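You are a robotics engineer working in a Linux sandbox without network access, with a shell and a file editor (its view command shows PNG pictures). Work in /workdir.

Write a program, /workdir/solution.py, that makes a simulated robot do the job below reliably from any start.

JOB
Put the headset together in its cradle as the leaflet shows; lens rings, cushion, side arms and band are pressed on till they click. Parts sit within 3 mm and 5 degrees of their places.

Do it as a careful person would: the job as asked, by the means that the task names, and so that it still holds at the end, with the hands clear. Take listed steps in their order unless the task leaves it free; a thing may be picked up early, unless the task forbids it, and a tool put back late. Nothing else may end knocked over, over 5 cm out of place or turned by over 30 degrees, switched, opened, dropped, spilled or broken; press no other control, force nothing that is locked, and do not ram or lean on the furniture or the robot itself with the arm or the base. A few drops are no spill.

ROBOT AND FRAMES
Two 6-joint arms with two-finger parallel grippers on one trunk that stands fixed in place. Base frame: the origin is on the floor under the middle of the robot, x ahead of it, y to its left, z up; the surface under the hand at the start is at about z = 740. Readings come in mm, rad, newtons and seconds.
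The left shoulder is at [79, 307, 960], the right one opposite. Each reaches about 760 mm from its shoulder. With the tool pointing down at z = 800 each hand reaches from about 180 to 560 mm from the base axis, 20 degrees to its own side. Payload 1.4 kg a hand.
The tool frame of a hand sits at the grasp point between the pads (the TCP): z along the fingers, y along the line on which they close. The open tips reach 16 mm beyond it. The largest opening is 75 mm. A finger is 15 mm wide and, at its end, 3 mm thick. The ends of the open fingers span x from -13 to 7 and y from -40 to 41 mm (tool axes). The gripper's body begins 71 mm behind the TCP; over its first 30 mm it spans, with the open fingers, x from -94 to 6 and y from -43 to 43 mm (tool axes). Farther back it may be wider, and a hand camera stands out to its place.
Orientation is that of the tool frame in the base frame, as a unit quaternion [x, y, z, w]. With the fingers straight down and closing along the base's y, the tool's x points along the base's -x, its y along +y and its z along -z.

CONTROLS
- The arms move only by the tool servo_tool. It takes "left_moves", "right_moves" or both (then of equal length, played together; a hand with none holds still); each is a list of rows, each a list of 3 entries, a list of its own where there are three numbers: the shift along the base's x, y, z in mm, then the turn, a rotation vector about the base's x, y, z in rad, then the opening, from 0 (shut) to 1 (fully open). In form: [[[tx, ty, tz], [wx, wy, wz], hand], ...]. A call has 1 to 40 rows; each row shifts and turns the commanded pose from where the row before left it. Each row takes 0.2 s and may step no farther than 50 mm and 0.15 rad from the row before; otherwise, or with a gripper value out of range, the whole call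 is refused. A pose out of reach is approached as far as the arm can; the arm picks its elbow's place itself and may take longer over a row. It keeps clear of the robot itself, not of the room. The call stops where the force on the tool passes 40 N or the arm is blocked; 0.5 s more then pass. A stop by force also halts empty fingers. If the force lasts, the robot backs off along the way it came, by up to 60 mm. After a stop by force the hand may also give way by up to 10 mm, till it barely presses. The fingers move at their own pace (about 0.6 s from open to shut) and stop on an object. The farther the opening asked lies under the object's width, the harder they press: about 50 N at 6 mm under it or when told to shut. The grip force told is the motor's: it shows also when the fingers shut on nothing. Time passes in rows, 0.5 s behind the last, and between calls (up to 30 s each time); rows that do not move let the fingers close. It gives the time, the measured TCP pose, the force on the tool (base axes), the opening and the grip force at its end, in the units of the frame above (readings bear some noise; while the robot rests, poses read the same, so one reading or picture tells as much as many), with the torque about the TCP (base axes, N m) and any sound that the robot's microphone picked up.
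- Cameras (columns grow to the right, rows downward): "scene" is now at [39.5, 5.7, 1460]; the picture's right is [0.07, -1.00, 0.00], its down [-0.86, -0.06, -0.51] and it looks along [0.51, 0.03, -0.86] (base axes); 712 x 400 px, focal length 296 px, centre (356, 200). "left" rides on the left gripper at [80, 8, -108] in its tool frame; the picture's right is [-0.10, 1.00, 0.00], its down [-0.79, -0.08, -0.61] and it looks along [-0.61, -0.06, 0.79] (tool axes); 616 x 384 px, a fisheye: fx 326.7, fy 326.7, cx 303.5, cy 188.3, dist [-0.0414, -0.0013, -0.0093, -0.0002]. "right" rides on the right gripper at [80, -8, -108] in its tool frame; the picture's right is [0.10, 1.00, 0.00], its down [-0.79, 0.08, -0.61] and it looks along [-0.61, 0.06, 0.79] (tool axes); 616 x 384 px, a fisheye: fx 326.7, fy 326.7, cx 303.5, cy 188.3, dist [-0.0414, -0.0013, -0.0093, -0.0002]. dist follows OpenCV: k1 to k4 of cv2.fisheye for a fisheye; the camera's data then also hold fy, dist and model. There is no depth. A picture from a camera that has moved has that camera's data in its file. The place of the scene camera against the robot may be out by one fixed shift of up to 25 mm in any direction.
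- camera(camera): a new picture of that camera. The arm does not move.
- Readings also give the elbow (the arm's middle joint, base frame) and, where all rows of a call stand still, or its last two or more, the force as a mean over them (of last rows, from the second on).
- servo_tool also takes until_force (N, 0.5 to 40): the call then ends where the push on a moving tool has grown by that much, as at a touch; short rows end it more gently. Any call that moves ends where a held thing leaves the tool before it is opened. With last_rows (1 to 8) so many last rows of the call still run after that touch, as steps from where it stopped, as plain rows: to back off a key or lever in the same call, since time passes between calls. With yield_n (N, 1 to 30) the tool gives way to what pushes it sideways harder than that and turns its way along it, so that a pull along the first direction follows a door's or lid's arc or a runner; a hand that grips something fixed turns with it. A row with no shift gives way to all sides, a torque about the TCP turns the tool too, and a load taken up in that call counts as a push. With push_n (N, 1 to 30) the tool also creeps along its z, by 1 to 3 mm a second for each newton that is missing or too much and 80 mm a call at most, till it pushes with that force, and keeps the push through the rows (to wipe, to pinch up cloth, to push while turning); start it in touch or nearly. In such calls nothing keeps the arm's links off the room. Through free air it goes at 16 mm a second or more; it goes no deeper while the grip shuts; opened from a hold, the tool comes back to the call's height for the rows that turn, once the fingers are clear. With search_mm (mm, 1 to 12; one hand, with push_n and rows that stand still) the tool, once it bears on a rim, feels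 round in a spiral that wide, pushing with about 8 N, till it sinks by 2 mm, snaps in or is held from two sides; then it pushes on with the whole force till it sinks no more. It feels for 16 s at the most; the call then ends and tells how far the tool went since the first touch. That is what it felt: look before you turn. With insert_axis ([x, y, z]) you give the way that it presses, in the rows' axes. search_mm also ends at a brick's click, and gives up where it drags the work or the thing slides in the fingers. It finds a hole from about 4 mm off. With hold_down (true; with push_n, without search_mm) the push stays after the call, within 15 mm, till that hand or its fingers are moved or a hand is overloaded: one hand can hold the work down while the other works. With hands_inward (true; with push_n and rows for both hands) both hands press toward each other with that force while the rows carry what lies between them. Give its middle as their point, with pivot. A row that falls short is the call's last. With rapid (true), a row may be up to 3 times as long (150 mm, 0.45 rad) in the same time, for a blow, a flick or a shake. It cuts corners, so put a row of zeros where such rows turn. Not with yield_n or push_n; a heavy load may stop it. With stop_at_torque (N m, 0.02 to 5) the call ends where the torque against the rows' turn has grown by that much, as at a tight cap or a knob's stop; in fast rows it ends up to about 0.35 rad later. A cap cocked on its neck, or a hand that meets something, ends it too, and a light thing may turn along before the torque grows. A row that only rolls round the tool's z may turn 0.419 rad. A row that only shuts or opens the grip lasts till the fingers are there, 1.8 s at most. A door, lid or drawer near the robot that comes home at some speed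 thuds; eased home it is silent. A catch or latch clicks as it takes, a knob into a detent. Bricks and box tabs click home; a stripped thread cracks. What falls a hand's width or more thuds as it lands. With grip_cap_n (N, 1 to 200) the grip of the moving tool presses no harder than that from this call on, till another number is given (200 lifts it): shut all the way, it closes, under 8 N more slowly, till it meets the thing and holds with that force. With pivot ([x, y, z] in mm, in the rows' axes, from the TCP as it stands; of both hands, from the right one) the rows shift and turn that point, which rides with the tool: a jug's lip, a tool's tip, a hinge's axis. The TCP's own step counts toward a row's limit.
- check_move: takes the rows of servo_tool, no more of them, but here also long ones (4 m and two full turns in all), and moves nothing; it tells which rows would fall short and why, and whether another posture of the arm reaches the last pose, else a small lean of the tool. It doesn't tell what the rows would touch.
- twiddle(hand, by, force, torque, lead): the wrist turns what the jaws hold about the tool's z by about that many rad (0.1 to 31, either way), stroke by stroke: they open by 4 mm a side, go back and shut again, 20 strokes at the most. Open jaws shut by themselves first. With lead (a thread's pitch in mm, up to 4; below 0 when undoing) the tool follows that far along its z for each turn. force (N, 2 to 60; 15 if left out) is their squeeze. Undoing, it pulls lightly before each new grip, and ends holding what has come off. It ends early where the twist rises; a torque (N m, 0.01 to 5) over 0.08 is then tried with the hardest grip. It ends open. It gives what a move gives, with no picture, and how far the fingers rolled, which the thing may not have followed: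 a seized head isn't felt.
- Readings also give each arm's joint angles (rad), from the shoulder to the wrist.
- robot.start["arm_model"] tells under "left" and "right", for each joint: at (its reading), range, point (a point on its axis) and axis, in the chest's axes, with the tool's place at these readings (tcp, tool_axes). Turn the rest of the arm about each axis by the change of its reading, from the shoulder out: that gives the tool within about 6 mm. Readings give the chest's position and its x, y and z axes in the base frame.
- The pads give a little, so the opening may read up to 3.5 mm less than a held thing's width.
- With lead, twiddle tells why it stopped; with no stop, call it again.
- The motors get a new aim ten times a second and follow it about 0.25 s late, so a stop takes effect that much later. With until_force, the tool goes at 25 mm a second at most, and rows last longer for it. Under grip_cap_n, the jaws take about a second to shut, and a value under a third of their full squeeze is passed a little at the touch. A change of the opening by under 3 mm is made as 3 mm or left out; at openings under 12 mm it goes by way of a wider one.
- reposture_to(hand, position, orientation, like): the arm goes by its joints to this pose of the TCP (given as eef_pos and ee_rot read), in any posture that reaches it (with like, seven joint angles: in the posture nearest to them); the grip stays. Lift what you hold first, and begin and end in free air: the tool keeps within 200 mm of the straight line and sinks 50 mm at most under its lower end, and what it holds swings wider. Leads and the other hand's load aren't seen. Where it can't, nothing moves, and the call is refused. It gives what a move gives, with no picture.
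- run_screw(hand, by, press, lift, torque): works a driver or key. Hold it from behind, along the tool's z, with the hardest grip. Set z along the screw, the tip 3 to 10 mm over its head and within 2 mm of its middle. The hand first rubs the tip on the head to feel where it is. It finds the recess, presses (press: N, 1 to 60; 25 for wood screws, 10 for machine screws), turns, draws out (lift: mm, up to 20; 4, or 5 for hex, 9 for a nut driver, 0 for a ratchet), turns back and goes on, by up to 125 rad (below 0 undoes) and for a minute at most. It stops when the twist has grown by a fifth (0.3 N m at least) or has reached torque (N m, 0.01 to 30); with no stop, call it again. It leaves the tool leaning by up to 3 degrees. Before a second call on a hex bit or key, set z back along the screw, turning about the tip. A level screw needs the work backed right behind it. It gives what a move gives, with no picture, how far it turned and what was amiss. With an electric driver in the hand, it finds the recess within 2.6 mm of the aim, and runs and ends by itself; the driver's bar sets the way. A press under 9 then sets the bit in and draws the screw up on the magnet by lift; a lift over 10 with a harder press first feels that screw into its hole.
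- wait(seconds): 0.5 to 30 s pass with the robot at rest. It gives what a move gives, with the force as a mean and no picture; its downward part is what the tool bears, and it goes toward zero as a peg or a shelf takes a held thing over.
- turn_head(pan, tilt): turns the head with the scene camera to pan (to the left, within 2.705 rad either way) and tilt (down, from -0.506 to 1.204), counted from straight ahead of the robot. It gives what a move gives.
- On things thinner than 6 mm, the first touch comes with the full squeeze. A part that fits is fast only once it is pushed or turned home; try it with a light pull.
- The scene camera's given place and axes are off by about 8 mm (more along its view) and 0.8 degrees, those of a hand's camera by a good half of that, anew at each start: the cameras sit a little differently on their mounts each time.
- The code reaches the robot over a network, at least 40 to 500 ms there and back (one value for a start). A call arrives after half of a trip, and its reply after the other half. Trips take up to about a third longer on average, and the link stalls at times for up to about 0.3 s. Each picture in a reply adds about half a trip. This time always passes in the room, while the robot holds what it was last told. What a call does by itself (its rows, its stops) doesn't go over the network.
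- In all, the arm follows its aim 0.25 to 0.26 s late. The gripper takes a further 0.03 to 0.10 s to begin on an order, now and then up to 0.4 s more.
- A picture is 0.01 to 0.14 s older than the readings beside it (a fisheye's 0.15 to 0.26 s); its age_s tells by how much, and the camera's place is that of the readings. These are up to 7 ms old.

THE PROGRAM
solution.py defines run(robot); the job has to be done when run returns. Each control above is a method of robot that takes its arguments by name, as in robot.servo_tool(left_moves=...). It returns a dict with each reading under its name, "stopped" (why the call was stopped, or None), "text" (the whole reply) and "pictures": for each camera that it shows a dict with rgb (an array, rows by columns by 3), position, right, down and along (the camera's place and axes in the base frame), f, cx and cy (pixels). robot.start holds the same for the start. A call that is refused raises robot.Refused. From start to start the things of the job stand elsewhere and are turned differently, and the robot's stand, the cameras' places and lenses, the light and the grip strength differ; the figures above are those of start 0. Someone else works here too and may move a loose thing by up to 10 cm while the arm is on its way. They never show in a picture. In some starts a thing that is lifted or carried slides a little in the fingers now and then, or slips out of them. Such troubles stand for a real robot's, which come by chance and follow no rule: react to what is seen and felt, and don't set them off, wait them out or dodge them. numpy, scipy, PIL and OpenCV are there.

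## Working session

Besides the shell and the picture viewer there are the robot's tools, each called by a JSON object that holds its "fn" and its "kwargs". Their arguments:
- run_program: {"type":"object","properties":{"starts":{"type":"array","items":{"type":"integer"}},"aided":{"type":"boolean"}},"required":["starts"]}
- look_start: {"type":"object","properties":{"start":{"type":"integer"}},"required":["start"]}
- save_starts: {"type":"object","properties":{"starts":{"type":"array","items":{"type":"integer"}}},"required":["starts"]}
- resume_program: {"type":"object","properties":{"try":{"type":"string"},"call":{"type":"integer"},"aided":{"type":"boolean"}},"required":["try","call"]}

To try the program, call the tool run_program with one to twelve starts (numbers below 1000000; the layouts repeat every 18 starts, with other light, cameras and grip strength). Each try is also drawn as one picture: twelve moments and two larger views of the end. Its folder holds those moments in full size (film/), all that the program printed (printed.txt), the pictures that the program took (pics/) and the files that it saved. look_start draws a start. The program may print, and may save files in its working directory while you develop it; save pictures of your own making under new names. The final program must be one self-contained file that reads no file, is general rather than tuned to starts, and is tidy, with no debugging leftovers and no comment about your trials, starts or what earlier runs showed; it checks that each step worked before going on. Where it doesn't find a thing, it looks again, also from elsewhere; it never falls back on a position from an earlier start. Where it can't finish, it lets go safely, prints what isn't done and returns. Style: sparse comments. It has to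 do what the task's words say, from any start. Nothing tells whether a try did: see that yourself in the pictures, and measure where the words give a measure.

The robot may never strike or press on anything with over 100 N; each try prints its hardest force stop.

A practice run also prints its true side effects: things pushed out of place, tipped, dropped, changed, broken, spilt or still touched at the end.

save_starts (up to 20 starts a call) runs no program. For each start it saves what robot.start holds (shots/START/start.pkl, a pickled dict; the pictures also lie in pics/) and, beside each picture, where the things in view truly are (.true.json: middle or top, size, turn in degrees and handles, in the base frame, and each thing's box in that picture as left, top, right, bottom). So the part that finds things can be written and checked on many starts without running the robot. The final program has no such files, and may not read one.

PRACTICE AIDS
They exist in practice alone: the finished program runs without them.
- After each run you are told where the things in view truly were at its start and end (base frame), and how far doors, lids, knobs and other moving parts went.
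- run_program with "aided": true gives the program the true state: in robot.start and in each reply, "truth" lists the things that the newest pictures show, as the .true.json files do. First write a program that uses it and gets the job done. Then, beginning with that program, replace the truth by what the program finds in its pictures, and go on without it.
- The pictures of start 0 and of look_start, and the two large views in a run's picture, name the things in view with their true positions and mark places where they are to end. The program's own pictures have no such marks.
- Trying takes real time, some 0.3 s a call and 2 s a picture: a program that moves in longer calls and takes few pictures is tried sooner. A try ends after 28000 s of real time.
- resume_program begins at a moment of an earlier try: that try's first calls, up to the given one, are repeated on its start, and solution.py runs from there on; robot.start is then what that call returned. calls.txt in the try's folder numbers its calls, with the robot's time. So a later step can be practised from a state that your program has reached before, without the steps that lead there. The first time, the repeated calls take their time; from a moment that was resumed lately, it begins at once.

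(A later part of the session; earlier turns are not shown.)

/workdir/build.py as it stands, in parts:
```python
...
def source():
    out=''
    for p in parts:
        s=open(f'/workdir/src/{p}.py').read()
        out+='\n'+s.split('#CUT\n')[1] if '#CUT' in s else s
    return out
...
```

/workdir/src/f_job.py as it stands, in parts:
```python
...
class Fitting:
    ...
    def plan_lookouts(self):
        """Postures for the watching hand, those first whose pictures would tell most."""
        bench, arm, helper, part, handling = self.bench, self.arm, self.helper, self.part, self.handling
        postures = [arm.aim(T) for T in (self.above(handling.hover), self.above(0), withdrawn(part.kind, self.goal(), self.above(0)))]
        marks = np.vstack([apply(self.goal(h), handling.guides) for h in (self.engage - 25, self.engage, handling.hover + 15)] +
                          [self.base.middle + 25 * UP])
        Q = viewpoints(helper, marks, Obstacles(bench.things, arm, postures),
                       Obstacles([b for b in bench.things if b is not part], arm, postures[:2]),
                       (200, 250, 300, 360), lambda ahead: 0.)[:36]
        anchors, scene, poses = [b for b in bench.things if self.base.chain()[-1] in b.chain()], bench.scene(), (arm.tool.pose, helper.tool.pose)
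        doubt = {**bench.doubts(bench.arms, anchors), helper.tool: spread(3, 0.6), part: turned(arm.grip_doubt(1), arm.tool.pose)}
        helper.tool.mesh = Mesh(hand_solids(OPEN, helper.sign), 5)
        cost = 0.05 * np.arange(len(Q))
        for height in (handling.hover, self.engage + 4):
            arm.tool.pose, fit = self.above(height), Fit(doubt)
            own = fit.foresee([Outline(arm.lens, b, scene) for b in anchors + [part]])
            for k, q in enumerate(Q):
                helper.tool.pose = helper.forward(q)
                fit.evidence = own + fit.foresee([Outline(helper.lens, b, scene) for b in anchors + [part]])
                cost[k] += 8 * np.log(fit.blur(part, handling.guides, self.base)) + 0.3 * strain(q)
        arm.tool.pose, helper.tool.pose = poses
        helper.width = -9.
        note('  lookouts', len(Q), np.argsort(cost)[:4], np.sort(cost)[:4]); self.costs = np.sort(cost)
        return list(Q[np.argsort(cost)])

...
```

```bash
cd /workdir && sed -n 420,830p src/f_job.py
```

```text
                break

    def sight(self):
        """Finds how the part sits in the fingers, and levels it if it has turned in them."""
        part = self.part
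        for attempt in range(5):
            if self.look() < (1 if attempt else 2):
                self.watch()
                continue
            obstacles = Obstacles([b for b in self.bench.things if b is not part])
            if norm(gap(self.goal(), part.pose)[3:]) < 8 * DEG:
                return
            if np.isinf(rate_tools(self.arm, part.kind, self.goal(), self.above(0)[None, None], np.r_[self.arm.width], obstacles, 8, 20)):
                raise Trouble(f'the {part.kind.name} has turned too far in the fingers')
            self.arm.line(self.above(self.handling.hover), 5)
        raise Trouble(f'the {part.kind.name} could not be made out in the hand')

    def leaning(self, height, force, aside=0.):
        T = nudge(self.goal(height), np.r_[np.broadcast_to(aside, 2), 0, 0, 0, 0])
        note('   lean', height, force, self.show(), self.arm.reply[self.arm.name + '_contact_force'])
        return self.arm.leaning(T @ inv(self.part.local), -force * UP, T[:3, 3])

    def land(self):
        arm, engage = self.arm, self.engage
        guides = apply(self.part.local, self.handling.guides)
        arm.line(self.above(engage + 7), 5)
        arm.settle(self.above(engage + 7), guides, 2, 3, 2)
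        self.sight()
        arm.settle(self.above(engage + 4.5), guides, 1, 2.5, 4)
        note('   before', self.show())
        sag = arm.sag
        arm.line(self.above(engage - 6), 2)
        arm.sag = sag
        arm.push(arm.command, 0.015)

    def lower(self):
        """Works the part down as far as it goes without force; False if it isn't in its guides."""
        force, last = 2, np.inf
        for _ in range(6):
            seen = self.look(loaded=True)
            beside, height = self.miss()
            if not seen or beside > (3.5 if height > self.engage - 6 else 6) or height > self.engage - 1.2:
                return False
            if height < 3:
                return True
            force += 3 * (height > last - 2)
            if force > 8:
                return False
            last, aside = height, -3 * gap(self.goal(), self.part.pose)[:2] * (height > self.engage - 5)
            for _ in range(4):
                low = max(height - 7, 0)
                self.arm.push(self.leaning(low, force, aside), 0.01 + 0.006 * force, self.leaning(low, 2))
                before, height, aside = height, self.miss()[1], 0.
                if height < 3 or height > before - 3:
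                    break
        return False

    def press(self):
        for force in (3,) if not self.clicks else (21,) if self.part.kind is CUSHION else (21, 27, 33):
            self.arm.push(self.leaning(0, force), 0.03, self.leaning(0, 0.5))
            if self.arm.sounds:
                break

    def release(self):
        arm, part = self.arm, self.part
        arm.held = None
        arm.grip(arm.width + 8)
        note('  opened', self.show())
        part.parent, part.local = self.base, self.seat
        arm.line(withdrawn(part.kind, part.pose, arm.tool.pose), 6)

    def seated(self):
        bench, part = self.bench, self.part
        for attempt in range(2):
            part.local = self.seat
            fit = bench.study([bench.picture(arm) for arm in self.watchers], self.watchers, {part: spread(2, 2)})
            share, count = fit.support([part])
            beside, height = self.miss()
            note('  after', self.show(), share, int(count))
            if share > 0.55 and count > 15 and beside < 2.5 and height < 3.5 - 1.5 * self.final and part.pose[2, 2] > np.cos(3 * DEG):
                return True
            self.watch()
        return False

    def run(self):
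        arm, part, bench = self.arm, self.part, self.bench
        bench.travel(arm, arm.aim(self.above(self.handling.hover)))
        self.lookouts = self.plan_lookouts()
        self.watch()
        self.sight()
        arm.settle(self.above(self.handling.hover), apply(part.local, self.handling.guides), 4, 6, 3)
        for _ in range(6):
            self.land()
            down = self.lower() or arm.sounds
            beside, height = self.miss()
            if down or not arm.lift(self.engage + 7 - height):
                return self.finish()
            if part.kind is RING and beside < 1.5 and 5.5 < height < 7.5:
                part.local = part.local @ RING.flip
                raise Trouble('the lens ring rests on its lens, so it is upside down')
            note('  -- again')
        raise Trouble(f'the {part.kind.name} would not go on')

    def finish(self):
        arm, part, bench = self.arm, self.part, self.bench
        self.press()
        self.release()
        clicked = arm.sounds[-1:] == ['snap']
        if not clicked and not self.seated():
            bench.fallen = part
            raise Trouble(f'the {part.kind.name} does not sit in its place')
        if self.clicks and not clicked:
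            raise Trouble(f'the {part.kind.name} did not click')
        if self.final or clicked:
            part.local = bench.seats[part] = self.seat
        else:
            bench.tried[arm, part] = 0.


# ---------------------------------------------------------------- the job

SOCKETS = [shift(x, 0, 30.4) for x in (-SOCKET, SOCKET)]
STEPS = [(RING, [shift(x, LENS[1], 54.7) for x in (-LENS[0], LENS[0])]),
         (SPACER, [shift(0, 0, 54.3)]),
         (CUSHION, [shift(0, 0, 67)]),
         (SIDE_ARM, SOCKETS),
         (BAND, [shift(0, 0, 30.4 + TONGUE)])]

# A way to take a part and carry it to a place on a base (None: the table), where the tool ends at aim.
Plan = namedtuple('Plan', 'cost arm part grasp tool skew aim base place final', defaults=[None] * 9)


class Job(Bench):
    def __init__(self, robot):
        super().__init__(robot)
        self.tried = defaultdict(float)

    def takings(self, arm, part):
        handling = HANDLING[part.kind]
        cost, tools, skews = rate(arm, part.kind, part.pose, np.arange(len(handling.grasps)),
                                  Obstacles(self.things, touch=part), handling.gape, 28, handling.skews)
        return cost + self.tried[arm, part], tools, skews

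    def puttings(self, arm, part, T, index=None):
        handling, placed = HANDLING[part.kind], Body(part.kind, T)
        return rate(arm, part.kind, T, np.arange(len(handling.grasps)) if index is None else index,
                    Obstacles([b for b in self.things if b is not part] + [placed], touch=placed), 8, handling.hover)[:2]

    def vacant(self, part, T):
        return all(norm(b.pose[:3, 3] - T[:3, 3]) > 12 for b in self.things if b.kind is part.kind and b is not part)

    def clearings(self, part, lies):
        """Where the part may be left on the table, clear of everything, as (base, place)."""
        x, y, yaw = (v.ravel() for v in np.meshgrid(np.arange(330, 600, 45), np.arange(-450, 460, 45), np.arange(12) * np.pi / 6))
        places = np.vstack([shift(x, y, TABLE) @ turn('z', yaw) @ lie for lie in lies])
        points = apply(places, part.mesh.P[::len(part.mesh.P) // 60])
        clear = Obstacles([b for b in self.things if b is not part]).distance(points, floor=False)
        return [(None, T) for T in places[(clear > 30) & (points[..., 0].min(1) > 285)]]

    def holes(self, part):
        holes = [(self.visor, T) for T in SOCKETS] + [(b, T) for b in self.things if b.kind is BLOCK for T in SLOTS]
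        return [(b, T) for b, T in holes if part.kind is SIDE_ARM and self.vacant(part, b.pose @ T)]

    def plan(self, part, seat):
        """The best way to bring a part to its seat or, if that is easier, to a place from which it can be put on."""
        handling, plans = HANDLING[part.kind], [Plan(np.inf)]
        if not self.vacant(part, self.visor.pose @ seat):
            return plans[0]
        takings = {arm: self.takings(arm, part) for arm in self.arms}
        seatings = {arm: self.puttings(arm, part, self.visor.pose @ seat) for arm in self.arms}

        def consider(puttings, extra, *target):
            for arm, (taking, tools, skews) in takings.items():
                cost = taking + handling.costs + puttings[arm][0] + extra
                k = cost.argmin()
                plans.append(Plan(cost[k], arm, part, k, tools[k], skews[k], puttings[arm][1][k], *target))

        consider(seatings, 0, self.visor, seat, True)
        if min(plan.cost for plan in plans) < 8:
            return min(plans, key=lambda plan: plan.cost)
        places = self.holes(part)
        if part.kind is not SIDE_ARM or not part.parent:
            places += self.clearings(part, LIES.get(part.kind, [STANDING]))
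        if places:
            poses = np.array([base.pose @ T if base else T for base, T in places])
            way = norm(poses[:, :3, 3] - part.pose[:3, 3]) / 250 + np.where(poses[:, 2, 2] > 0.9, 1, 6)
            there, on = np.full((2, len(places)), np.inf)
            for arm in self.arms:
                index = np.flatnonzero(np.isfinite(takings[arm][0]) | np.isfinite(seatings[arm][0]))
                for A in part.kind.alike:
                    cost = ease(arm, poses[:, None] @ (A @ handling.grasps[index])) + handling.costs[index]
                    there = np.minimum(there, (cost + takings[arm][0][index]).min(1, initial=np.inf))
                    on = np.minimum(on, (cost + seatings[arm][0][index]).min(1, initial=np.inf))
            for i in np.argsort(there + np.minimum(on, 30) + way - 50 * np.array([bool(base) for base, _ in places]))[:30]:
                puttings = {arm: self.puttings(arm, part, poses[i]) for arm in self.arms}
                onward = min((puttings[arm][0] + handling.costs + seatings[arm][0]).min() for arm in self.arms)
                consider(puttings, onward + way[i], *places[i], False)
        return min(plans, key=lambda plan: plan.cost)

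    def choose(self, firsts, parts, seats):
        """The best first move among these like parts, with an eye on the one that is left; gives it with the seat."""
        options = []
        for part, seat in product(firsts, seats):
            plan, was = self.plan(part, seat), (part.parent, part.local)
            part.parent, part.local = self.visor, seat
            rest = [self.plan(p, s).cost for p, s in product(parts, seats) if p is not part and s is not seat]
            part.parent, part.local = was
            options.append((plan.cost + min(sum(rest), 100), plan, seat))
        return min(options, key=lambda option: option[0])[1:]

    def pinch(self, arm, part, tool, width, opening):
        """Shuts the fingers on a part, following it to where the hand's camera sees it."""
        grip, tip = inv(part.pose) @ tool, np.array([[0, 0, 12.]])
        arm.opening, arm.sounds = min(opening, OPEN), []
        self.travel(arm, arm.aim(withdrawn(part.kind, part.pose, tool)))
        arm.grip(arm.opening)
        share = self.examine(part, arm, self.picture(arm)).support([part, part.chain()[-1]])[0]
        note('  close', share)
        if share < 0.55:
            raise Trouble(f'the {part.kind.name} is no longer where it was')
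        tool = part.pose @ grip
        back = withdrawn(part.kind, part.pose, tool)
        arm.settle(back, tip, 2, 4, 2)
        sag = arm.sag
        arm.line(nudge(tool, 0.12 * gap(tool, back)))
        if norm(gap(tool, arm.tool.pose)[:3]) < 0.12 * norm(gap(tool, back)[:3]) + 7:
            arm.settle(tool, tip, 1.5, 1.5, 4)
        note('  at grasp', gap(tool, arm.tool.pose) / [1, 1, 1, DEG, DEG, DEG], arm.reply[arm.name + '_contact_force'])
        if norm(gap(tool, arm.tool.pose)[:3]) < 5:
            arm.grip(0)
        note('  width', arm.width, width, gap(tool, arm.tool.pose) / [1, 1, 1, DEG, DEG, DEG])
        if abs(arm.width + 0.7 - width) > 3.5:
            arm.sag = sag
            arm.grip(opening)
            arm.line(back)
            raise Trouble(f'the fingers missed the {part.kind.name}')

    def take(self, plan):
        arm, part, handling = plan.arm, plan.part, HANDLING[plan.part.kind]
        width, grip = handling.widths[plan.grasp], inv(part.pose) @ plan.tool
        self.park(self.other(arm))
        self.pinch(arm, part, plan.tool, width, width + handling.gape + 25 * abs(plan.skew))
        part.ride(arm.tool)
        part.local = turn('x', plan.skew) @ part.local
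        part.local = shift(0, -apply(part.local, grip[:3, 3])[1], 0) @ part.local
        arm.held, arm.held_width, self.fallen = part, arm.width, None
        arm.held_doubt = arm.grip_doubt(1)
        arm.sag = arm.leaning(arm.tool.pose, handling.weight * UP, part.middle) - arm.aim(arm.tool.pose)

    def press_ends(self, cushion, seat):
        """Presses the cushion home with a hand at each end, which puts the push through its middle."""
        poses = {}
        try:
            for arm in self.arms:
                tools = cushion.pose @ CUSHION_ENDS
                tools = tools[(tools[:, 1, 3] - cushion.pose[1, 3]) * arm.sign > 0]
                cost = rate_tools(arm, CUSHION, cushion.pose, tools[None], np.full(len(tools), 9.3),
                                  Obstacles(self.things, touch=cushion), 14, 10)[0] + 3 * (1 + tools[:, 2, 2])
                note('  ends', arm.name, cost)
                if np.isinf(cost.min()):
                    raise Trouble('no way to press the cushion')
                if not poses:
                    self.park(self.other(arm))
                self.pinch(arm, cushion, tools[cost.argmin()], 9.3, 23)
                poses[arm] = arm.tool.pose
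            for force in (7, 12, 15, 18):
                for arm, T in poses.items():
                    arm.push(arm.leaning(T, -force * UP, apply(T, np.array([0, 0, 8.]))), 0.01 * (force > 7))
                    note('   ends', force, gap(T, arm.tool.pose) / [1, 1, 1, DEG, DEG, DEG], arm.reply[arm.name + '_contact_force'])
                if any(arm.sounds for arm in poses):
                    break
        finally:
            for arm, T in poses.items():
                arm.push(arm.leaning(T, -0.5 * UP, T[:3, 3]))
            for arm, T in poses.items():
                arm.grip(19)
                arm.line(withdrawn(CUSHION, cushion.pose, T), 6)
        sounds = [sound for arm in poses for sound in arm.sounds]
        if sounds.count('snap') <= sounds.count('pop'):
            raise Trouble('the cushion did not click')
        cushion.local = self.seats[cushion] = seat

    def put_down(self, arm, place):
        part = arm.held
        place = flat(place, part.kind)
        self.travel(arm, arm.aim(shift(0, 0, 28) @ place @ inv(part.local)))
        self.study([self.picture(arm)], [arm])
        tool = place @ inv(part.local)
        arm.line(shift(0, 0, 10) @ tool, 4)
        arm.settle(shift(0, 0, 10) @ tool, np.zeros((1, 3)), 3, 2, 2)
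        sag = arm.sag
        arm.line(shift(0, 0, -6) @ tool, 2)
        arm.sag = sag
        note('  down', gap(place, part.pose) / [1, 1, 1, DEG, DEG, DEG], arm.reply[arm.name + '_contact_force'])
        arm.push(arm.q + sag)
        self.let_go(arm)
        self.tried[arm, part] = 0.

    def let_go(self, arm):
        part, arm.held = arm.held, None
        part.ride(None)
        back, part.pose = withdrawn(part.kind, part.pose, arm.tool.pose), flat(part.pose, part.kind)
        arm.grip(arm.held_width + HANDLING[part.kind].gape)
        arm.line(back, 6)

    def set_aside(self, arm):
        """Leaves the held part wherever that is easiest as it now sits in the fingers."""
        part = arm.held
        places = self.holes(part) + self.clearings(part, [nearest_lie(part.pose, part.kind)])
        if not arm.lift(30):
            raise Trouble(f'the {part.kind.name} is stuck')
        poses = np.array([base.pose @ T if base else T for base, T in places])
        tools = poses @ part.kind.alike[:, None] @ inv(part.local)
        cost = rate_tools(arm, part.kind, poses, shift(0, 0, 4) @ tools, np.full(len(places), arm.width),
                          Obstacles([b for b in self.things if b is not part]), 8, 28)
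        cost += norm(tools[..., :3, 3] - arm.tool.pose[:3, 3]) / 100 + [0 if base else 8 for base, _ in places]
        if np.isinf(cost).all():
            raise Trouble(f'no place to leave the {part.kind.name}')
        k, i = np.unravel_index(cost.argmin(), cost.shape)
        self.park(self.other(arm))
        self.bring(Plan(0, arm, part, aim=tools[k, i], base=places[i][0], place=places[i][1], final=False))

    def bring(self, plan):
        if plan.base:
            Fitting(self, plan).run()
        else:
            self.put_down(plan.arm, plan.aim @ plan.part.local)

    def fit_next(self, kind, seats):
        parts = [b for b in self.things if b.kind is kind and b not in self.seats]
        if not parts:
            raise Trouble(f'no {kind.name} was found')
        plan = Plan(0, part=self.fallen) if self.fallen else self.choose(parts, parts, seats)[0]
        part = plan.part or parts[0]
        self.locate(part, plan.arm or self.nearest(part))
        plan, seat = self.choose([part], parts, seats)
        base, place = part.parent, part.local
        in_place = base is self.visor and norm(place[:3, 3] - seat[:3, 3]) < 5
        if in_place and kind is CUSHION:
            return self.press_ends(part, seat)
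        if not plan.arm:
            raise Trouble(f'no way to take the {kind.name}')
        note(kind.name, plan.arm.name, plan.cost, plan.grasp, plan.skew, 'direct' if plan.final else plan.place[:3, 3])
        self.tried[plan.arm, part] += 1.5 * (norm(gap(HANDLING[kind].grasps[plan.grasp], HANDLING[kind].grasps) * SCALE) < 25)
        self.take(plan)
        if in_place and plan.final:
            return Fitting(self, plan).finish()
        if not plan.arm.lift(32):
            self.let_go(plan.arm)
            part.parent, part.local = base, place
            raise Trouble(f'the {kind.name} is stuck')
        self.x = plan
        self.checkpoint('held')
        self.bring(plan)

    def checkpoint(self, tag):
        pass

    def free(self, seats):
        return [s for s in seats if all(norm(s[:3, 3] - taken[:3, 3]) > 5 for taken in self.seats.values())]

    def attempt(self, action, *args):
        try:
            action(*args)
            return True
        except (Trouble, self.robot.Refused) as trouble:
            note('TROUBLE', trouble)
            print(trouble)
            return False

    def empty_hands(self):
        for arm in self.arms:
            for _ in range(2):
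                if arm.held and arm.width > 0.45 * arm.held_width:
                    self.attempt(self.set_aside, arm)
            if arm.held:
                self.fallen = arm.held
                self.attempt(self.let_go, arm)

    def clear(self, arm):
        """Takes a hand away from the work, straight up if there is no other way."""
        if not self.attempt(self.park, arm):
            arm.line(shift(0, 0, 60) @ arm.tool.pose)
            self.park(arm)

    def work(self):
        for kind, seats in STEPS:
            for _ in range(3 * len(seats) + 4):
                if self.free(seats):
                    self.checkpoint('next')
                    if not self.attempt(self.fit_next, kind, self.free(seats)):
                        self.empty_hands()
            if self.free(seats):
                break


def run(robot):
    job = Job(robot)
    if job.attempt(job.survey):
        job.work()
    for arm in job.arms:
        job.attempt(job.clear, arm)
    left = [kind.name for kind, seats in STEPS for _ in job.free(seats)]
    print('Not put on: ' + ', '.join(left) if left else 'The headset is together.')
```

```bash
cd /workdir && cat build.py; cat dev/wrapper.py; cat dev/wrapper_drop.py; cat dev/runner.py; cat dev/mkres.py; cat nv
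```

```text
import sys
parts=['a_base','b_shapes','c_vision','d_arm','e_plan','f_job']
def source():
    out=''
    for p in parts:
        s=open(f'/workdir/src/{p}.py').read()
        out+='\n'+s.split('#CUT\n')[1] if '#CUT' in s else s
    return out
if __name__=='__main__': open('/workdir/dev/sol.py','w').write(source())
import sys; sys.path.insert(0,'/workdir/dev')
import runner
def run(robot): runner.main(robot)
import sys; sys.path.insert(0,'/workdir/dev')
import runner
def run(robot):
    runner.drops(int(1000*abs(robot.start['left_eef_pos'][0]))+SEED); runner.onward(); runner.main(robot)
SEED=1
import os,sys,pickle,time,traceback,io,shutil
os.environ.setdefault('OMP_NUM_THREADS','1')
import numpy as np,cv2
import sol
from sol import *
np.set_printoptions(precision=1,suppress=True,linewidth=220,legacy='1.25')
class Rec:
    def __init__(s,robot,n0=0): s.robot=robot; s.start=robot.start; s.Refused=robot.Refused; s.log=[]; s.n=n0; s.truth=None; s.f=open('calls.pkl','wb'); pickle.dump(robot.start,s.f)
    def __getattr__(s,name):
        def call(**kw):
            s.n+=1
            r=getattr(s.robot,name)(**kw); pickle.dump((name,kw,{k:v for k,v in r.items() if k!='pictures'}),s.f); s.f.flush()
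            if r.get('truth'): s.truth=r['truth']
            return r
        return call
KINDS={k:v for k,v in vars(sol).items() if isinstance(v,Kind)}
_init=Picture.__init__
def _pinit(s,data,eye): _init(s,data,eye); s.data=data
Picture.__init__=_pinit
Picture.__getstate__=lambda s:(s.data,s.eye,s.hand)
def _set(s,st): _pinit(s,*st[:2]); s.hand=st[2] if len(st)>2 else []
Picture.__setstate__=_set
class P(pickle.Pickler):
    def persistent_id(s,o):
        if isinstance(o,Rec): return 'robot'
        if isinstance(o,(Kind,Mesh)):
            for k,v in KINDS.items():
                if o is v: return k
                if o is v.mesh: return k+'.mesh'
def load(path,robot=None):
    class U(pickle.Unpickler):
        def persistent_load(s,i): return robot if i=='robot' else KINDS[i[:-5]].mesh if i.endswith('.mesh') else KINDS[i]
    return U(open(path,'rb')).load()
STATE=dict(rec=None,log=None,t0=time.time(),quiet=True,n=0)
def now(): return STATE['rec'].n if STATE['rec'] else STATE['n']
def note(*a):
    line=f"[{now()}] "+' '.join(f'{x:.2f}' if isinstance(x,float) else str(x) for x in a)
    print(line,file=STATE['log'],flush=True)
def overlay(p,outlines,s=2):
    im=cv2.resize((255*(np.clip(p.image,0,255)/255.)**0.8).astype(np.uint8),None,fx=s,fy=s,interpolation=cv2.INTER_CUBIC)
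    for o in outlines:
        if o.picture is p and len(o.points):
            uv=p.project(apply(o.body.pose,o.points)); off,w=o.measure(uv,2)
            for u,ok in zip(uv,(np.abs(off)<1)&(w>0.25)): cv2.circle(im,tuple(((u+.5)*s-.5).round().astype(int)),1,(0,255,0) if ok else (255,0,0),-1)
    return im if p.k is None else im[::-1,::-1]
def seen(self,pictures,outlines):
    os.makedirs('ov',exist_ok=True)
    for i,p in enumerate(pictures): cv2.imwrite(f"ov/{now():03d}_{i}.jpg",np.ascontiguousarray(overlay(p,outlines)[...,::-1]),[1,85])
def checkpoint(self,tag):
    os.makedirs('ck',exist_ok=True); P(open(f"ck/{now():03d}.pkl",'wb')).dump(self); note('== checkpoint',tag,f"{time.time()-STATE['t0']:.0f}s real, {time.process_time():.0f}s cpu")
def dumped(name):
    inner=getattr(Bench,name)
    def outer(self,*a,**k):
        if STATE['rec']:
            os.makedirs('st',exist_ok=True); P(open(f"st/{now():03d}.pkl",'wb')).dump((self,name,a,k))
        return inner(self,*a,**k)
    setattr(Bench,name,outer)
dumped('study')
Bench.fallen=None; sol.note=note; Bench.seen=seen; Job.checkpoint=checkpoint
def main(robot,resume=None,then=None):
    rec=STATE['rec']=Rec(robot,int(resume[-7:-4]) if resume else 0); STATE['log']=open('notes.txt','w'); shutil.copy(sol.__file__,'sol_used.py')
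    try:
        if resume: then(load(resume,rec))
        else: sol.run(rec)
    except Exception:
        note(traceback.format_exc()); print(traceback.format_exc()[-400:])
    note('end',f"{time.time()-STATE['t0']:.0f}s real, {time.process_time():.0f}s cpu")
def drops(seed,times=1,kinds=None):
    """practice only: lets each part go once while it is carried"""
    rng=np.random.default_rng(seed); send=Arm.send; take=Job.take; count=defaultdict(int); st=dict(left=None)
    def take2(self,plan):
        st['left']=None; take(self,plan)
        if count[plan.part]<times and (kinds is None or plan.part.kind in kinds):
            count[plan.part]+=1; st['left']=int(rng.integers(6,22))
    def send2(self,commands,**options):
        if self.held and st['left'] is not None:
            if len(commands)<=st['left']: st['left']-=len(commands)
            else:
                n=st['left']; st['left']=None; held=self.held; self.held=None
                T=links(np.vstack([self.command,commands[:n+2]]))[-1]
                rows=[[e[:3].tolist(),e[3:].tolist(),0 if i<n else min(1,(self.width+16)/75)] for i,e in enumerate(gap(T[:-1],T[1:]))]
                self.read(self.robot.servo_tool(**{self.name+'_moves':rows})); self.command=commands[:n+2][-1]
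                send(self,np.tile(self.command,(2,1))) if False else None
                self.robot.wait(seconds=1); self.grip(0); self.held=held
                note('DROP',held.kind.name,held.pose[:3,3],self.width)
                if self.width<0.45*self.held_width: raise Dropped(f'the {held.kind.name} was let go')
                return send(self,commands[n+2:],**options) if len(commands)>n+2 else True
        return send(self,commands,**options)
    Job.take=take2; Arm.send=send2
def onward():
    """practice only: goes on with the next step when one has failed"""
    def work(self):
        for kind,seats in STEPS:
            lost=0
            for _ in range(3*len(seats)+3):
                if self.free(seats) and lost<2:
                    self.checkpoint('next'); n=now()
                    if not self.attempt(self.fit_next,kind,self.free(seats)):
                        lost+=not any(a.held for a in self.arms) and now()-n>25; self.empty_hands()
            if self.free(seats) and kind in (SPACER,SIDE_ARM): note('GAVE UP',kind.name); break
    Job.work=work
def dump(self,views,part,known,middle,reach):
    if STATE['rec']:
        os.makedirs('fa',exist_ok=True); P(open(f"fa/{now():03d}.pkl",'wb')).dump((self,[v.picture for v in views],part,known,middle,reach))
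Bench.dump=dump
import sys
run,call=sys.argv[1],int(sys.argv[2])
open('/workdir/solution.py','w').write(f'''import sys; sys.path.insert(0,'/workdir/dev')
import runner; from runner import *
def then(job):
    if any(a.held for a in job.arms):
        if not job.attempt(job.bring,job.x): job.empty_hands()
    job.work()
    for arm in job.arms: job.attempt(job.clear,arm)
def run(robot): runner.main(robot,'/workdir/runs/{run}/ck/{call:03d}.pkl',then)
''')
#!/bin/bash
W=${W:-150} /workdir/nt $1 ${2:-0} "${3:-settle|find|study|lifted|at grasp|checkpoint}" | sed -e 's/(\([01]\.[0-9][0-9]\)[0-9]*,/(\1/' -e 's/\. / /g' -e 's/\.\]/]/g' -e 's/\.00//g'
```

```bash
cd /workdir && python3 build.py && cat dev/fake.py | head -80 && time python3 dev/fake.py 3 2>&1 | tail -30
```

```text
"""A kinematic stand-in that draws its pictures from the models: catches coding slips before a real try."""
import sys,os,pickle,copy; sys.path.insert(0,'/workdir/dev')
import runner; from runner import *
from tv import survey
class Fake:
    class Refused(Exception): pass
    def __init__(s,n):
        s.start=pickle.load(open(f'/workdir/shots/{n}/start.pkl','rb')); s.r=dict(s.start); s.n=n; s.T={}; s.w=8
    def servo_tool(s,**kw):
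        for arm in JOB[0].arms:
            h=arm.name; s.T.setdefault(h,links(arm.q)[-1])
            for a,b,g in kw.get(h+'_moves',[]):
                assert norm(np.array(a))<=50 and norm(np.array(b))<=0.15,(a,b)
                s.T[h]=nudge(s.T[h],np.r_[a,b]); s.r[h+'_width']=max(g*75,s.w*(g==0))
            if h+'_moves' in kw:
                q=joints(s.T[h])
                s.r[h+'_joint angles']=np.insert(q*[-arm.sign,1,1,1,arm.sign,arm.sign]+[0,0,0,0,np.pi/2,0],2,0).tolist()
        s.r['text']=''; s.r['heard']='snap' if s.press else None; s.press=False; s.r['stopped']=None; return dict(s.r)
    press=False
    def turn_head(s,**kw): return dict(s.r)
    def wait(s,**kw): return dict(s.r)
    def camera(s,camera):
        if camera=='scene': return dict(pictures=dict(scene=survey(s.n)['pic']))
        arm=JOB[0].arms[camera=='right']
        d=dict(s.start['pictures'][camera]); p=Picture(d,Body(None,arm.tool.pose@MOUNT[camera])); scene=JOB[0].scene()
        uv=np.stack(np.meshgrid(np.arange(616.),np.arange(384.)),-1).reshape(-1,2)
        depth,ow,fa=[np.concatenate(x) for x in zip(*[cast(p.eye.pose[:3,3],r,scene) for r in np.array_split(p.rays(uv),12)])]
        col=np.zeros((len(uv),3))+PAINT_RGB[0]
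        for k,b in enumerate(scene): col[ow==k]=PAINT_RGB[b.mesh.paint[fa[ow==k]]]*(0.75+0.25*b.mesh.N[fa[ow==k]]@b.pose[2,:3])[:,None]
        d['rgb']=col.reshape(384,616,3).astype(np.uint8); return dict(pictures={camera:d})
JOB=[]; init=Job.__init__
def hook(self,robot): JOB.append(self); init(self,robot)
Job.__init__=hook
take=Job.take
def take2(self,plan): self.robot.robot.w=HANDLING[plan.part.kind].widths[plan.grasp]; self.robot.robot.press=False; take(self,plan)
Job.take=take2
press=Fitting.press
def press2(self): self.bench.robot.robot.press=self.clicks; return press(self)
Fitting.press=press2
Arm.leaning=lambda s,T,force,point: s.aim(T)
sol.DRAG[:]=0
if __name__=='__main__':
    os.makedirs(f'/workdir/runs/fake{sys.argv[1]}',exist_ok=True); os.chdir(f'/workdir/runs/fake{sys.argv[1]}'); main(Fake(int(sys.argv[1])))
    P(open('final.pkl','wb')).dump(JOB[0])
The headset is together.
real	1m42.861s
user	1m40.594s
sys	0m0.908s
```

```bash
cd /workdir && ls runs | tail -30; grep -n "note(\|self.seen\|self.dump\|checkpoint\|self.x \|self.costs\|before\b" dev/sol.py | wc -l
```

```text
023_start36
023_start37
023_start38
023_start40
023_start41
023_start42
023_start43
023_start44
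023_start46
023_start49
023_start50
023_start52
024_start1
024_start11
024_start12
024_start15
024_start17
024_start2
024_start3
024_start4
024_start5
024_start6
024_start7
024_start9
fake0
fake1
fake13
fake3
fake4
r018
46
```

```bash
cd /workdir && cat > dev/mkfinal.py <<'E'
"""Strips the practice hooks from the built source."""
import ast,sys,re
sys.path.insert(0,'/workdir'); import build
src=build.source().replace("; self.costs = np.sort(cost)","")
tree=ast.parse(src); lines=src.split('\n'); drop=set()
def hook(n):
    if isinstance(n,ast.Expr) and isinstance(n.value,ast.Call):
        f=n.value.func
        return isinstance(f,ast.Name) and f.id=='note' or isinstance(f,ast.Attribute) and f.attr in('seen','dump','checkpoint')
    if isinstance(n,ast.If): return all(hook(x) for x in n.body) and not n.orelse
    if isinstance(n,ast.FunctionDef): return n.name in('note','seen','dump','checkpoint','show')
    if isinstance(n,ast.Assign):
        t=ast.unparse(n.targets[0]); return t in('self.x','before')
for n in ast.walk(tree):
    if hook(n): drop|=set(range(n.lineno-1-len(getattr(n,'decorator_list',[])),n.end_lineno))
out='\n'.join(l for i,l in enumerate(lines) if i not in drop)
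out=re.sub(r'\n\n\n+(?=    )','\n\n',out); out=re.sub(r'\n{4,}','\n\n\n',out)
ast.parse(out); open(sys.argv[1] if len(sys.argv)>1 else '/workdir/dev/final.py','w').write(out)
print(len(out.split('\n')),'lines', [l for l in out.split('\n') if len(l)>125].__len__(),'long')
E
python3 dev/mkfinal.py; python3 -m pyflakes dev/final.py 2>&1 | head; sed -i 's/SEED=1/SEED=2/' dev/wrapper_drop.py; cp dev/wrapper_drop.py solution.py
```

```text
1958 lines 12 long
python3.13: No module named pyflakes
```

{"fn": "run_program", "kwargs": {"starts": [1,2,3,4]}}

```text
start 1: the program ran to its end; ended at 1255 s after 388 calls; force stops 0; side effects: none; picture: runs/025_start1/film.png
truly, at the start (base frame, mm): spacer frame middle [351.0, -53.0, 746.0], turned -92.0 degrees; lens ring middle [621.0, -135.0, 747.0], turned -32.0 degrees; side arm middle [460.0, -229.0, 807.0], turned 12.0 degrees; lens ring middle [355.0, -296.0, 747.0], turned -76.0 degrees; side arm middle [504.0, -219.0, 807.0], turned 12.0 degrees; face cushion middle [455.0, 264.0, 754.0], turned -122.0 degrees; battery band middle [437.0, -428.0, 798.0], turned 29.0 degrees; headset visor middle [500.0, -30.0, 783.0], turned -90.0 degrees; slotted block middle [482.0, -224.0, 752.0], turned 12.0 degrees; band rest middle [523.0, -415.0, 751.0], turned 8.0 degrees
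truly, at the end (base frame, mm): spacer frame middle [499.0, -30.0, 800.0], turned -90.0 degrees; lens ring middle [509.0, 2.0, 802.0], turned -48.0 degrees; side arm middle [460.0, -229.0, 807.0], turned 12.0 degrees; lens ring middle [509.0, -62.0, 802.0], turned -126.0 degrees; side arm middle [504.0, -219.0, 807.0], turned 12.0 degrees; face cushion middle [489.0, 147.0, 781.0], turned -108.0 degrees; battery band middle [437.0, -428.0, 798.0], turned 29.0 degrees
the lens ring was let go
the lens ring was let go
the lens ring is no longer where it was
the spacer was let go
the cushion was let go
the cushion was not found
the cushion was not found
the cushion was not found
the cushion was not found
Not put on: cushion, side arm, side arm, band

start 2: the program ran to its end; ended at 1485 s after 423 calls; force stops 0; side effects: none; picture: runs/025_start2/film.png
truly, at the start (base frame, mm): spacer frame middle [568.0, 189.0, 746.0], turned -175.0 degrees; lens ring middle [360.0, 39.0, 747.0], turned 110.0 degrees; side arm middle [358.0, -235.0, 807.0], turned 23.0 degrees; lens ring middle [561.0, -260.0, 747.0], turned -85.0 degrees; side arm middle [400.0, -217.0, 807.0], turned 23.0 degrees; face cushion middle [572.0, 365.0, 754.0], turned -1.0 degrees; battery band middle [511.0, -438.0, 794.0], turned 88.0 degrees; slotted block middle [379.0, -226.0, 752.0], turned 23.0 degrees; band rest middle [540.0, -377.0, 751.0], turned 20.0 degrees; headset visor middle [500.0, 20.0, 783.0], turned -90.0 degrees
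truly, at the end (base frame, mm): spacer frame middle [499.0, 20.0, 800.0], turned -90.0 degrees; lens ring middle [509.0, 53.0, 802.0], turned -35.0 degrees; side arm middle [358.0, -235.0, 807.0], turned 23.0 degrees; lens ring middle [509.0, -11.0, 802.0], turned -50.0 degrees; side arm middle [403.0, -111.0, 744.0], turned -105.0 degrees; face cushion middle [499.0, 21.0, 820.0], turned -90.0 degrees; battery band middle [511.0, -438.0, 794.0], turned 88.0 degrees
the lens ring was let go
the lens ring was let go
the spacer was let go
the cushion was let go
the cushion did not click
the side arm was let go
no way to take the side arm
no way to take the side arm
no way to take the side arm
no way to take the side arm
no way to take the side arm
no way to take the side arm
no way to take the side arm
no way to take the side arm
Not put on: side arm, side arm, band

start 3: the program ran to its end; ended at 970 s after 278 calls; force stops 0; side effects: loan lens is still touched; picture: runs/025_start3/film.png
truly, at the start (base frame, mm): spacer frame middle [377.0, 256.0, 746.0], turned 10.0 degrees; lens ring middle [360.0, 43.0, 747.0], turned -122.0 degrees; side arm middle [482.0, -81.0, 807.0], turned 1.0 degrees; lens ring middle [353.0, -172.0, 747.0], turned 175.0 degrees; side arm middle [527.0, -80.0, 807.0], turned 1.0 degrees; face cushion middle [398.0, 457.0, 754.0], turned 59.0 degrees; battery band middle [596.0, -338.0, 794.0], turned 83.0 degrees; slotted block middle [505.0, -81.0, 752.0], turned 1.0 degrees; band rest middle [512.0, -286.0, 751.0], turned -1.0 degrees; headset visor middle [500.0, 70.0, 783.0], turned -90.0 degrees
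truly, at the end (base frame, mm): spacer frame middle [377.0, 256.0, 746.0], turned 10.0 degrees; side arm middle [482.0, -81.0, 807.0], turned 1.0 degrees; lens ring middle [510.0, 102.0, 802.0], turned -178.0 degrees; side arm middle [527.0, -80.0, 807.0], turned 1.0 degrees; face cushion middle [398.0, 457.0, 754.0], turned 59.0 degrees; battery band middle [596.0, -338.0, 794.0], turned 83.0 degrees
the lens ring was let go
the lens ring was let go
the lens ring was not found
the lens ring was not found
the lens ring was not found
the lens ring was not found
Not put on: lens ring, spacer, cushion, side arm, side arm, band

start 4: the program ran to its end; ended at 931 s after 268 calls; force stops 0; side effects: none; picture: runs/025_start4/film.png
truly, at the start (base frame, mm): spacer frame middle [383.0, 305.0, 746.0], turned -161.0 degrees; lens ring middle [384.0, 25.0, 747.0], turned 126.0 degrees; side arm middle [470.0, -130.0, 807.0], turned -40.0 degrees; lens ring middle [643.0, -197.0, 747.0], turned 0.0 degrees; side arm middle [505.0, -158.0, 807.0], turned -40.0 degrees; face cushion middle [517.0, 444.0, 754.0], turned 1.0 degrees; battery band middle [602.0, -368.0, 798.0], turned 173.0 degrees; headset visor middle [500.0, 70.0, 783.0], turned -90.0 degrees; slotted block middle [487.0, -144.0, 752.0], turned -40.0 degrees
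truly, at the end (base frame, mm): spacer frame middle [383.0, 305.0, 746.0], turned -161.0 degrees; lens ring middle [510.0, 102.0, 802.0], turned 104.0 degrees; side arm middle [470.0, -130.0, 807.0], turned -40.0 degrees; lens ring middle [544.0, -35.0, 759.0], turned 32.0 degrees; side arm middle [505.0, -158.0, 807.0], turned -40.0 degrees; battery band middle [602.0, -368.0, 798.0], turned 173.0 degrees; headset visor middle [500.0, 70.0, 783.0], turned -90.0 degrees; slotted block middle [487.0, -144.0, 752.0], turned -40.0 degrees; leaflet middle [742.0, 90.0, 873.0], turned -76.0 degrees; band rest middle [570.0, -348.0, 751.0], turned 17.0 degrees
the lens ring was let go
the lens ring was let go
no way to take the lens ring
no way to take the lens ring
the lens ring was not found
no way to take the spacer
 ~~~~~~~~~~~~^^^^^^^^^^^^^^^^^^^^^^^^^^^^^^^^^^^^^
  File "/workdir/dev/sol.py", line 1974, in attempt
    action(*args)
    ~~~~~~^^^^^^^
  File "/workdir/dev/sol.py", line 1954, in fit_next
    self.tried[plan.arm, part] += 1.5 * (norm(gap(HANDLING[kind].grasps[plan.grasp], HANDLING[kind].grasps) * SCALE) < 25)
ValueError: operands could not be broadcast together with shapes (36,) (186,) (36,)
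```

```bash
cd /workdir; for s in 1 2; do echo "=== $s"; grep -E "DROP|FOUND|fallen|TROUBLE|^\[[0-9]+\] (lens|spacer|cush|side|band)|heard|close" runs/025_start$s/notes.txt | cut -c1-150; done
```

```text
=== 1
[24] lens ring right 6.24 16 0.00 direct
[27]   close 0.77
[34] DROP lens ring [499.5   2.5 845. ] 0.00
[34] TROUBLE the lens ring was let go
[53]    fallen lens ring 0.65 0.94 291 [497.9 -22.  810.2] [-0.  0.  1.]
[53]   FOUND 0.94 [497.9 -22.  810.2] [-0.  0.  1.] True
[53] lens ring right 4.64 13 0.00 direct
[57]   close 0.91
[77]   heard snap
[82] lens ring right 4.07 12 0.00 direct
[85]   close 0.82
[92] DROP lens ring [ 392.4 -227.7  872.5] 0.00
[92] TROUBLE the lens ring was let go
[106]    fallen lens ring 0.80 0.90 275 [ 369.  -266.4  747.5] [-0.  0.  1.]
[106]   FOUND 0.90 [ 369.  -266.4  747.5] [-0.  0.  1.] False
[106] lens ring right 4.30 6 0.00 direct
[109]   close 0.00
[109] TROUBLE the lens ring is no longer where it was
[121]    fallen lens ring 0.78 0.91 270 [ 293.6 -206.4  748.1] [-0.  0.  1.]
[121]   FOUND 0.91 [ 293.6 -206.4  748.1] [-0.  0.  1.] False
[121] lens ring right 4.84 15 0.00 direct
[124]   close 0.75
[143]   heard snap
[148] spacer right 3.93 26 0.00 direct
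[151]   close 0.98
[159] DROP spacer [432.6 -34.3 855.1] 0.00
[159] TROUBLE the spacer was let go
[176]    fallen spacer 0.80 0.83 1331 [400.2 -35.4 763.2] [0.  0.4 0.9]
[176]    fallen spacer 0.78 0.84 1325 [400.2 -35.3 763.2] [0.  0.4 0.9]
[176]   FOUND 0.83 [400.2 -35.4 763.2] [0.  0.4 0.9] True
[176] spacer left 4.10 3 0.00 direct
[179]   close 0.87
[208] cushion left 3.44 3 0.00 direct
[211]   close 0.92
[222] DROP cushion [483.  101.1 876.6] 0.00
[222] TROUBLE the cushion was let go
[240]    fallen cushion 0.82 0.03 1316 [149.9  61.1 775.9] [-0.1 -0.5 -0.9]
[240]    fallen cushion 0.82 0.03 1458 [149.9  61.1 775.9] [ 0.1 -0.5  0.9]
[240]    fallen cushion 0.80 0.29 1041 [162.2  68.8 802.2] [ 0.1 -1.  -0.1]
[240]    fallen cushion 0.80 0.05 1225 [152.1  66.6 793.4] [-0.1 -0.9  0.4]
[240]    fallen cushion 0.80 0.07 1291 [172.1  86.2 782.7] [ 0.1 -0.8  0.6]
[240]    fallen cushion 0.80 0.05 1381 [172.1  86.2 782.7] [-0.1 -0.8 -0.6]
[240]    fallen cushion 0.80 0.04 1379 [161.2  98.3 778.6] [ 0.1 -0.6  0.8]
[240]    fallen cushion 0.80 0.06 1296 [161.2  98.3 778.6] [-0.1 -0.6 -0.8]
[240]   FOUND 0.29 [162.2  68.8 802.2] [ 0.1 -1.  -0.1] True
[265] TROUBLE the cushion was not found
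[281]    fallen cushion 0.96 0.02 1205 [119.4 186.9 834.8] [ 0.1  0.7 -0.7]
[281]    fallen cushion 0.96 0.01 1510 [119.4 186.9 834.8] [-0.1  0.7  0.7]
[281]    fallen cushion 0.93 0.06 1417 [134.4 203.5 806.2] [0.6 0.3 0.7]
[281]    fallen cushion 0.93 0.03 1402 [134.4 203.5 806.2] [-0.6  0.3 -0.7]
[281]    fallen cushion 0.92 0.02 1347 [128.6 189.4 793.5] [-0.   0.8 -0.6]
[281]    fallen cushion 0.92 0.02 1447 [128.6 189.4 793.5] [0.  0.8 0.6]
[281]    fallen cushion 0.92 0.04 1423 [123.8 196.2 778.9] [-0.1 -0.6  0.8]
[281]    fallen cushion 0.92 0.04 1310 [123.8 196.2 778.9] [ 0.1 -0.6 -0.8]
[281]   FOUND 0.06 [134.4 203.5 806.2] [0.6 0.3 0.7] True
[306] TROUBLE the cushion was not found
[322]    fallen cushion 0.94 0.03 1342 [121.8 218.2 794.7] [0.4 0.4 0.8]
[322]    fallen cushion 0.94 0.03 1340 [121.8 218.2 794.7] [-0.4  0.4 -0.8]
[322]    fallen cushion 0.93 0.02 1435 [136.4 177.3 797.1] [0.2 0.8 0.5]
[322]    fallen cushion 0.93 0.03 1411 [136.4 177.3 797.1] [-0.2  0.8 -0.5]
[322]    fallen cushion 0.93 0.02 1471 [131.4 187.9 817. ] [0.6 0.4 0.7]
[322]    fallen cushion 0.93 0.03 1449 [131.4 187.9 817. ] [-0.6  0.4 -0.7]
[322]    fallen cushion 0.93 0.05 1441 [150.  170.  790.7] [0.2 0.8 0.6]
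[322]    fallen cushion 0.93 0.03 1421 [150.  170.  790.7] [-0.2  0.8 -0.6]
[322]   FOUND 0.05 [150.  170.  790.7] [0.2 0.8 0.6] True
[347] TROUBLE the cushion was not found
[363]    fallen cushion 0.95 0.05 1303 [153.2 191.9 815.6] [0.3 0.8 0.6]
[363]    fallen cushion 0.95 0.05 1300 [153.2 191.9 815.6] [-0.3  0.8 -0.6]
[363]    fallen cushion 0.95 0.04 1279 [153.7 182.4 800.4] [0.3 0.8 0.6]
[363]    fallen cushion 0.95 0.03 1309 [153.7 182.4 800.4] [-0.3  0.8 -0.6]
[363]    fallen cushion 0.94 0.04 1471 [154.4 118.4 796.3] [-0.1 -0.7 -0.7]
[363]    fallen cushion 0.94 0.05 1598 [154.4 118.4 796.3] [ 0.1 -0.7  0.7]
[363]    fallen cushion 0.94 0.03 1364 [158.9 144.9 788.3] [0.1 0.8 0.6]
[363]    fallen cushion 0.94 0.04 1320 [158.9 144.9 788.3] [-0.1  0.8 -0.6]
[363]   FOUND 0.05 [153.2 191.9 815.6] [0.3 0.8 0.6] True
[388] TROUBLE the cushion was not found
=== 2
[24] lens ring right 4.54 13 0.00 direct
[27]   close 0.85
[34] DROP lens ring [ 535.1 -148.4  821.3] 0.00
[34] TROUBLE the lens ring was let go
[50]    fallen lens ring 0.79 0.94 285 [ 538.4 -198.7  747.8] [-0.  0.  1.]
[50]   FOUND 0.94 [ 538.4 -198.7  747.8] [-0.  0.  1.] False
[50] lens ring right 5.09 16 0.00 direct
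[53]   close 0.91
[70]   heard snap
[75] lens ring left 4.03 12 0.00 direct
[78]   close 0.95
[84] DROP lens ring [350.1  50.7 773.8] 0.00
[84] TROUBLE the lens ring was let go
[102]    fallen lens ring 0.82 0.93 285 [348.2  51.6 747.6] [0. 0. 1.]
[102]   FOUND 0.93 [348.2  51.6 747.6] [0. 0. 1.] False
[102] lens ring left 4.59 6 0.00 direct
[105]   close 0.95
[125]   heard snap
[130] spacer left 4.81 26 0.00 direct
[133]   close 0.98
[141] DROP spacer [496.5 106.1 868.4] 0.00
[141] TROUBLE the spacer was let go
[159]    fallen spacer 0.77 0.90 1012 [499.  130.1 782.7] [0.2 0.6 0.8]
[159]    fallen spacer 0.75 0.90 1015 [499.  130.1 782.7] [0.2 0.6 0.8]
[159]   FOUND 0.90 [499.  130.1 782.7] [0.2 0.6 0.8] True
[159] spacer left 7.18 160 0.00 direct
[162]   close 0.91
[198] cushion left 3.11 1 0.00 direct
[201]   close 0.89
[211] DROP cushion [541.7 217.4 825.9] 0.00
[211] TROUBLE the cushion was let go
[225]    fallen cushion 0.82 0.25 1386 [552.7 275.2 753.9] [ 0.  0. -1.]
[225]    fallen cushion 0.82 0.89 1475 [553.2 275.1 754.5] [-0.  0.  1.]
[225]    fallen cushion 0.82 0.88 1463 [553.4 275.1 754.5] [-0.  0.  1.]
[225]    fallen cushion 0.82 0.21 1383 [554.7 274.1 755.3] [ 0. -0. -1.]
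[225]   FOUND 0.89 [553.2 275.1 754.5] [-0.  0.  1.] False
[225] cushion left 3.27 4 0.00 direct
[228]   close 0.94
[251] TROUBLE the cushion did not click
[258]   close 0.86
[265]   close 0.77
[272]   heard snap
[281] side arm right 2.89 22 0.00 direct
[284]   close 0.89
[293] DROP side arm [482.3 -70.5 837.7] 0.00
[293] TROUBLE the side arm was let go
[310]    fallen side arm 1.05 0.92 329 [391.5 -98.8 744.8] [1. 0. 0.]
[310]    fallen side arm 1.05 0.66 349 [ 394.1 -100.3  745.5] [-1.  0. -0.]
[310]    fallen side arm 1.04 0.92 329 [391.6 -98.9 744.8] [-1. -0.  0.]
[310]    fallen side arm 1.04 0.64 335 [ 394.7 -100.   744.9] [ 1.  0. -0.]
[310]   FOUND 0.92 [391.5 -98.8 744.8] [1. 0. 0.] False
[310] TROUBLE no way to take the side arm
[326]    fallen side arm 1.04 0.92 326 [391.8 -98.8 744.4] [1. 0. 0.]
[326]    fallen side arm 1.04 0.64 330 [ 394.3 -100.1  745. ] [-1.  0. -0.]
[326]    fallen side arm 1.04 0.92 326 [391.9 -98.8 744.3] [-1. -0.  0.]
[326]    fallen side arm 1.04 0.62 352 [ 394.3 -100.2  744.9] [ 1.  0. -0.]
[326]   FOUND 0.92 [391.8 -98.8 744.4] [1. 0. 0.] False
[326] TROUBLE no way to take the side arm
[342]    fallen side arm 1.05 0.93 325 [391.6 -98.7 744.7] [1. 0. 0.]
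[342]    fallen side arm 1.05 0.61 354 [ 394.4 -100.3  745.1] [-1.  0.  0.]
[342]    fallen side arm 1.04 0.93 326 [391.7 -98.7 744.7] [-1. -0.  0.]
[342]    fallen side arm 1.04 0.62 329 [394.6 -99.9 744.9] [ 1.  0. -0.]
[342]   FOUND 0.93 [391.6 -98.7 744.7] [1. 0. 0.] False
[342] TROUBLE no way to take the side arm
[358]    fallen side arm 1.05 0.92 325 [391.7 -98.7 744.5] [1. 0. 0.]
[358]    fallen side arm 1.05 0.63 351 [ 394.2 -100.4  745.2] [-1. -0. -0.]
[358]    fallen side arm 1.04 0.92 328 [391.8 -98.8 744.5] [-1. -0.  0.]
[358]    fallen side arm 1.04 0.62 338 [ 394.4 -100.4  745.1] [ 1.  0. -0.]
[358]   FOUND 0.92 [391.7 -98.7 744.5] [1. 0. 0.] False
[358] TROUBLE no way to take the side arm
[374]    fallen side arm 1.05 0.92 326 [391.6 -98.8 744.6] [1. 0. 0.]
[374]    fallen side arm 1.05 0.62 326 [ 394.2 -100.5  745.4] [-1.  0.  0.]
[374]    fallen side arm 1.04 0.92 326 [391.7 -98.9 744.7] [-1. -0.  0.]
[374]    fallen side arm 1.04 0.67 337 [ 394.6 -100.2  745. ] [1. 0. 0.]
[374]   FOUND 0.92 [391.6 -98.8 744.6] [1. 0. 0.] False
[374] TROUBLE no way to take the side arm
[390]    fallen side arm 1.04 0.92 326 [391.7 -98.8 744.8] [1. 0. 0.]
[390]    fallen side arm 1.04 0.64 328 [ 394.2 -100.3  745.6] [-1.  0. -0.]
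[390]    fallen side arm 1.04 0.92 323 [391.7 -98.8 744.8] [-1. -0.  0.]
[390]    fallen side arm 1.04 0.63 344 [ 394.1 -100.1  745.6] [ 1.  0. -0.]
[390]   FOUND 0.92 [391.7 -98.8 744.8] [1. 0. 0.] False
[390] TROUBLE no way to take the side arm
[406]    fallen side arm 1.05 0.93 327 [391.6 -98.8 744.8] [1. 0. 0.]
[406]    fallen side arm 1.05 0.64 352 [ 394.  -100.1  745.8] [-1. -0. -0.]
[406]    fallen side arm 1.05 0.94 329 [391.6 -98.9 744.8] [-1. -0.  0.]
[406]    fallen side arm 1.05 0.63 322 [ 394.1 -100.   745.5] [ 1. -0. -0.]
[406]   FOUND 0.94 [391.6 -98.9 744.8] [-1. -0.  0.] False
[406] TROUBLE no way to take the side arm
[422]    fallen side arm 1.04 0.93 333 [391.5 -98.7 745. ] [1. 0. 0.]
[422]    fallen side arm 1.04 0.61 352 [394.  -99.9 745.5] [-1. -0. -0.]
[422]    fallen side arm 1.04 0.93 329 [391.5 -98.7 745. ] [-1. -0.  0.]
[422]    fallen side arm 1.04 0.59 328 [ 394.6 -100.   744.8] [ 1.  0. -0.]
[422]    fallen side arm 1.01 0.92 357 [391.4 -98.6 745.1] [-1. -0.  0.]
[422]    fallen side arm 1.01 0.59 354 [394.  -99.8 745.3] [ 1.  0. -0.]
[422]   FOUND 0.93 [391.5 -98.7 745. ] [1. 0. 0.] False
[422] TROUBLE no way to take the side arm
```

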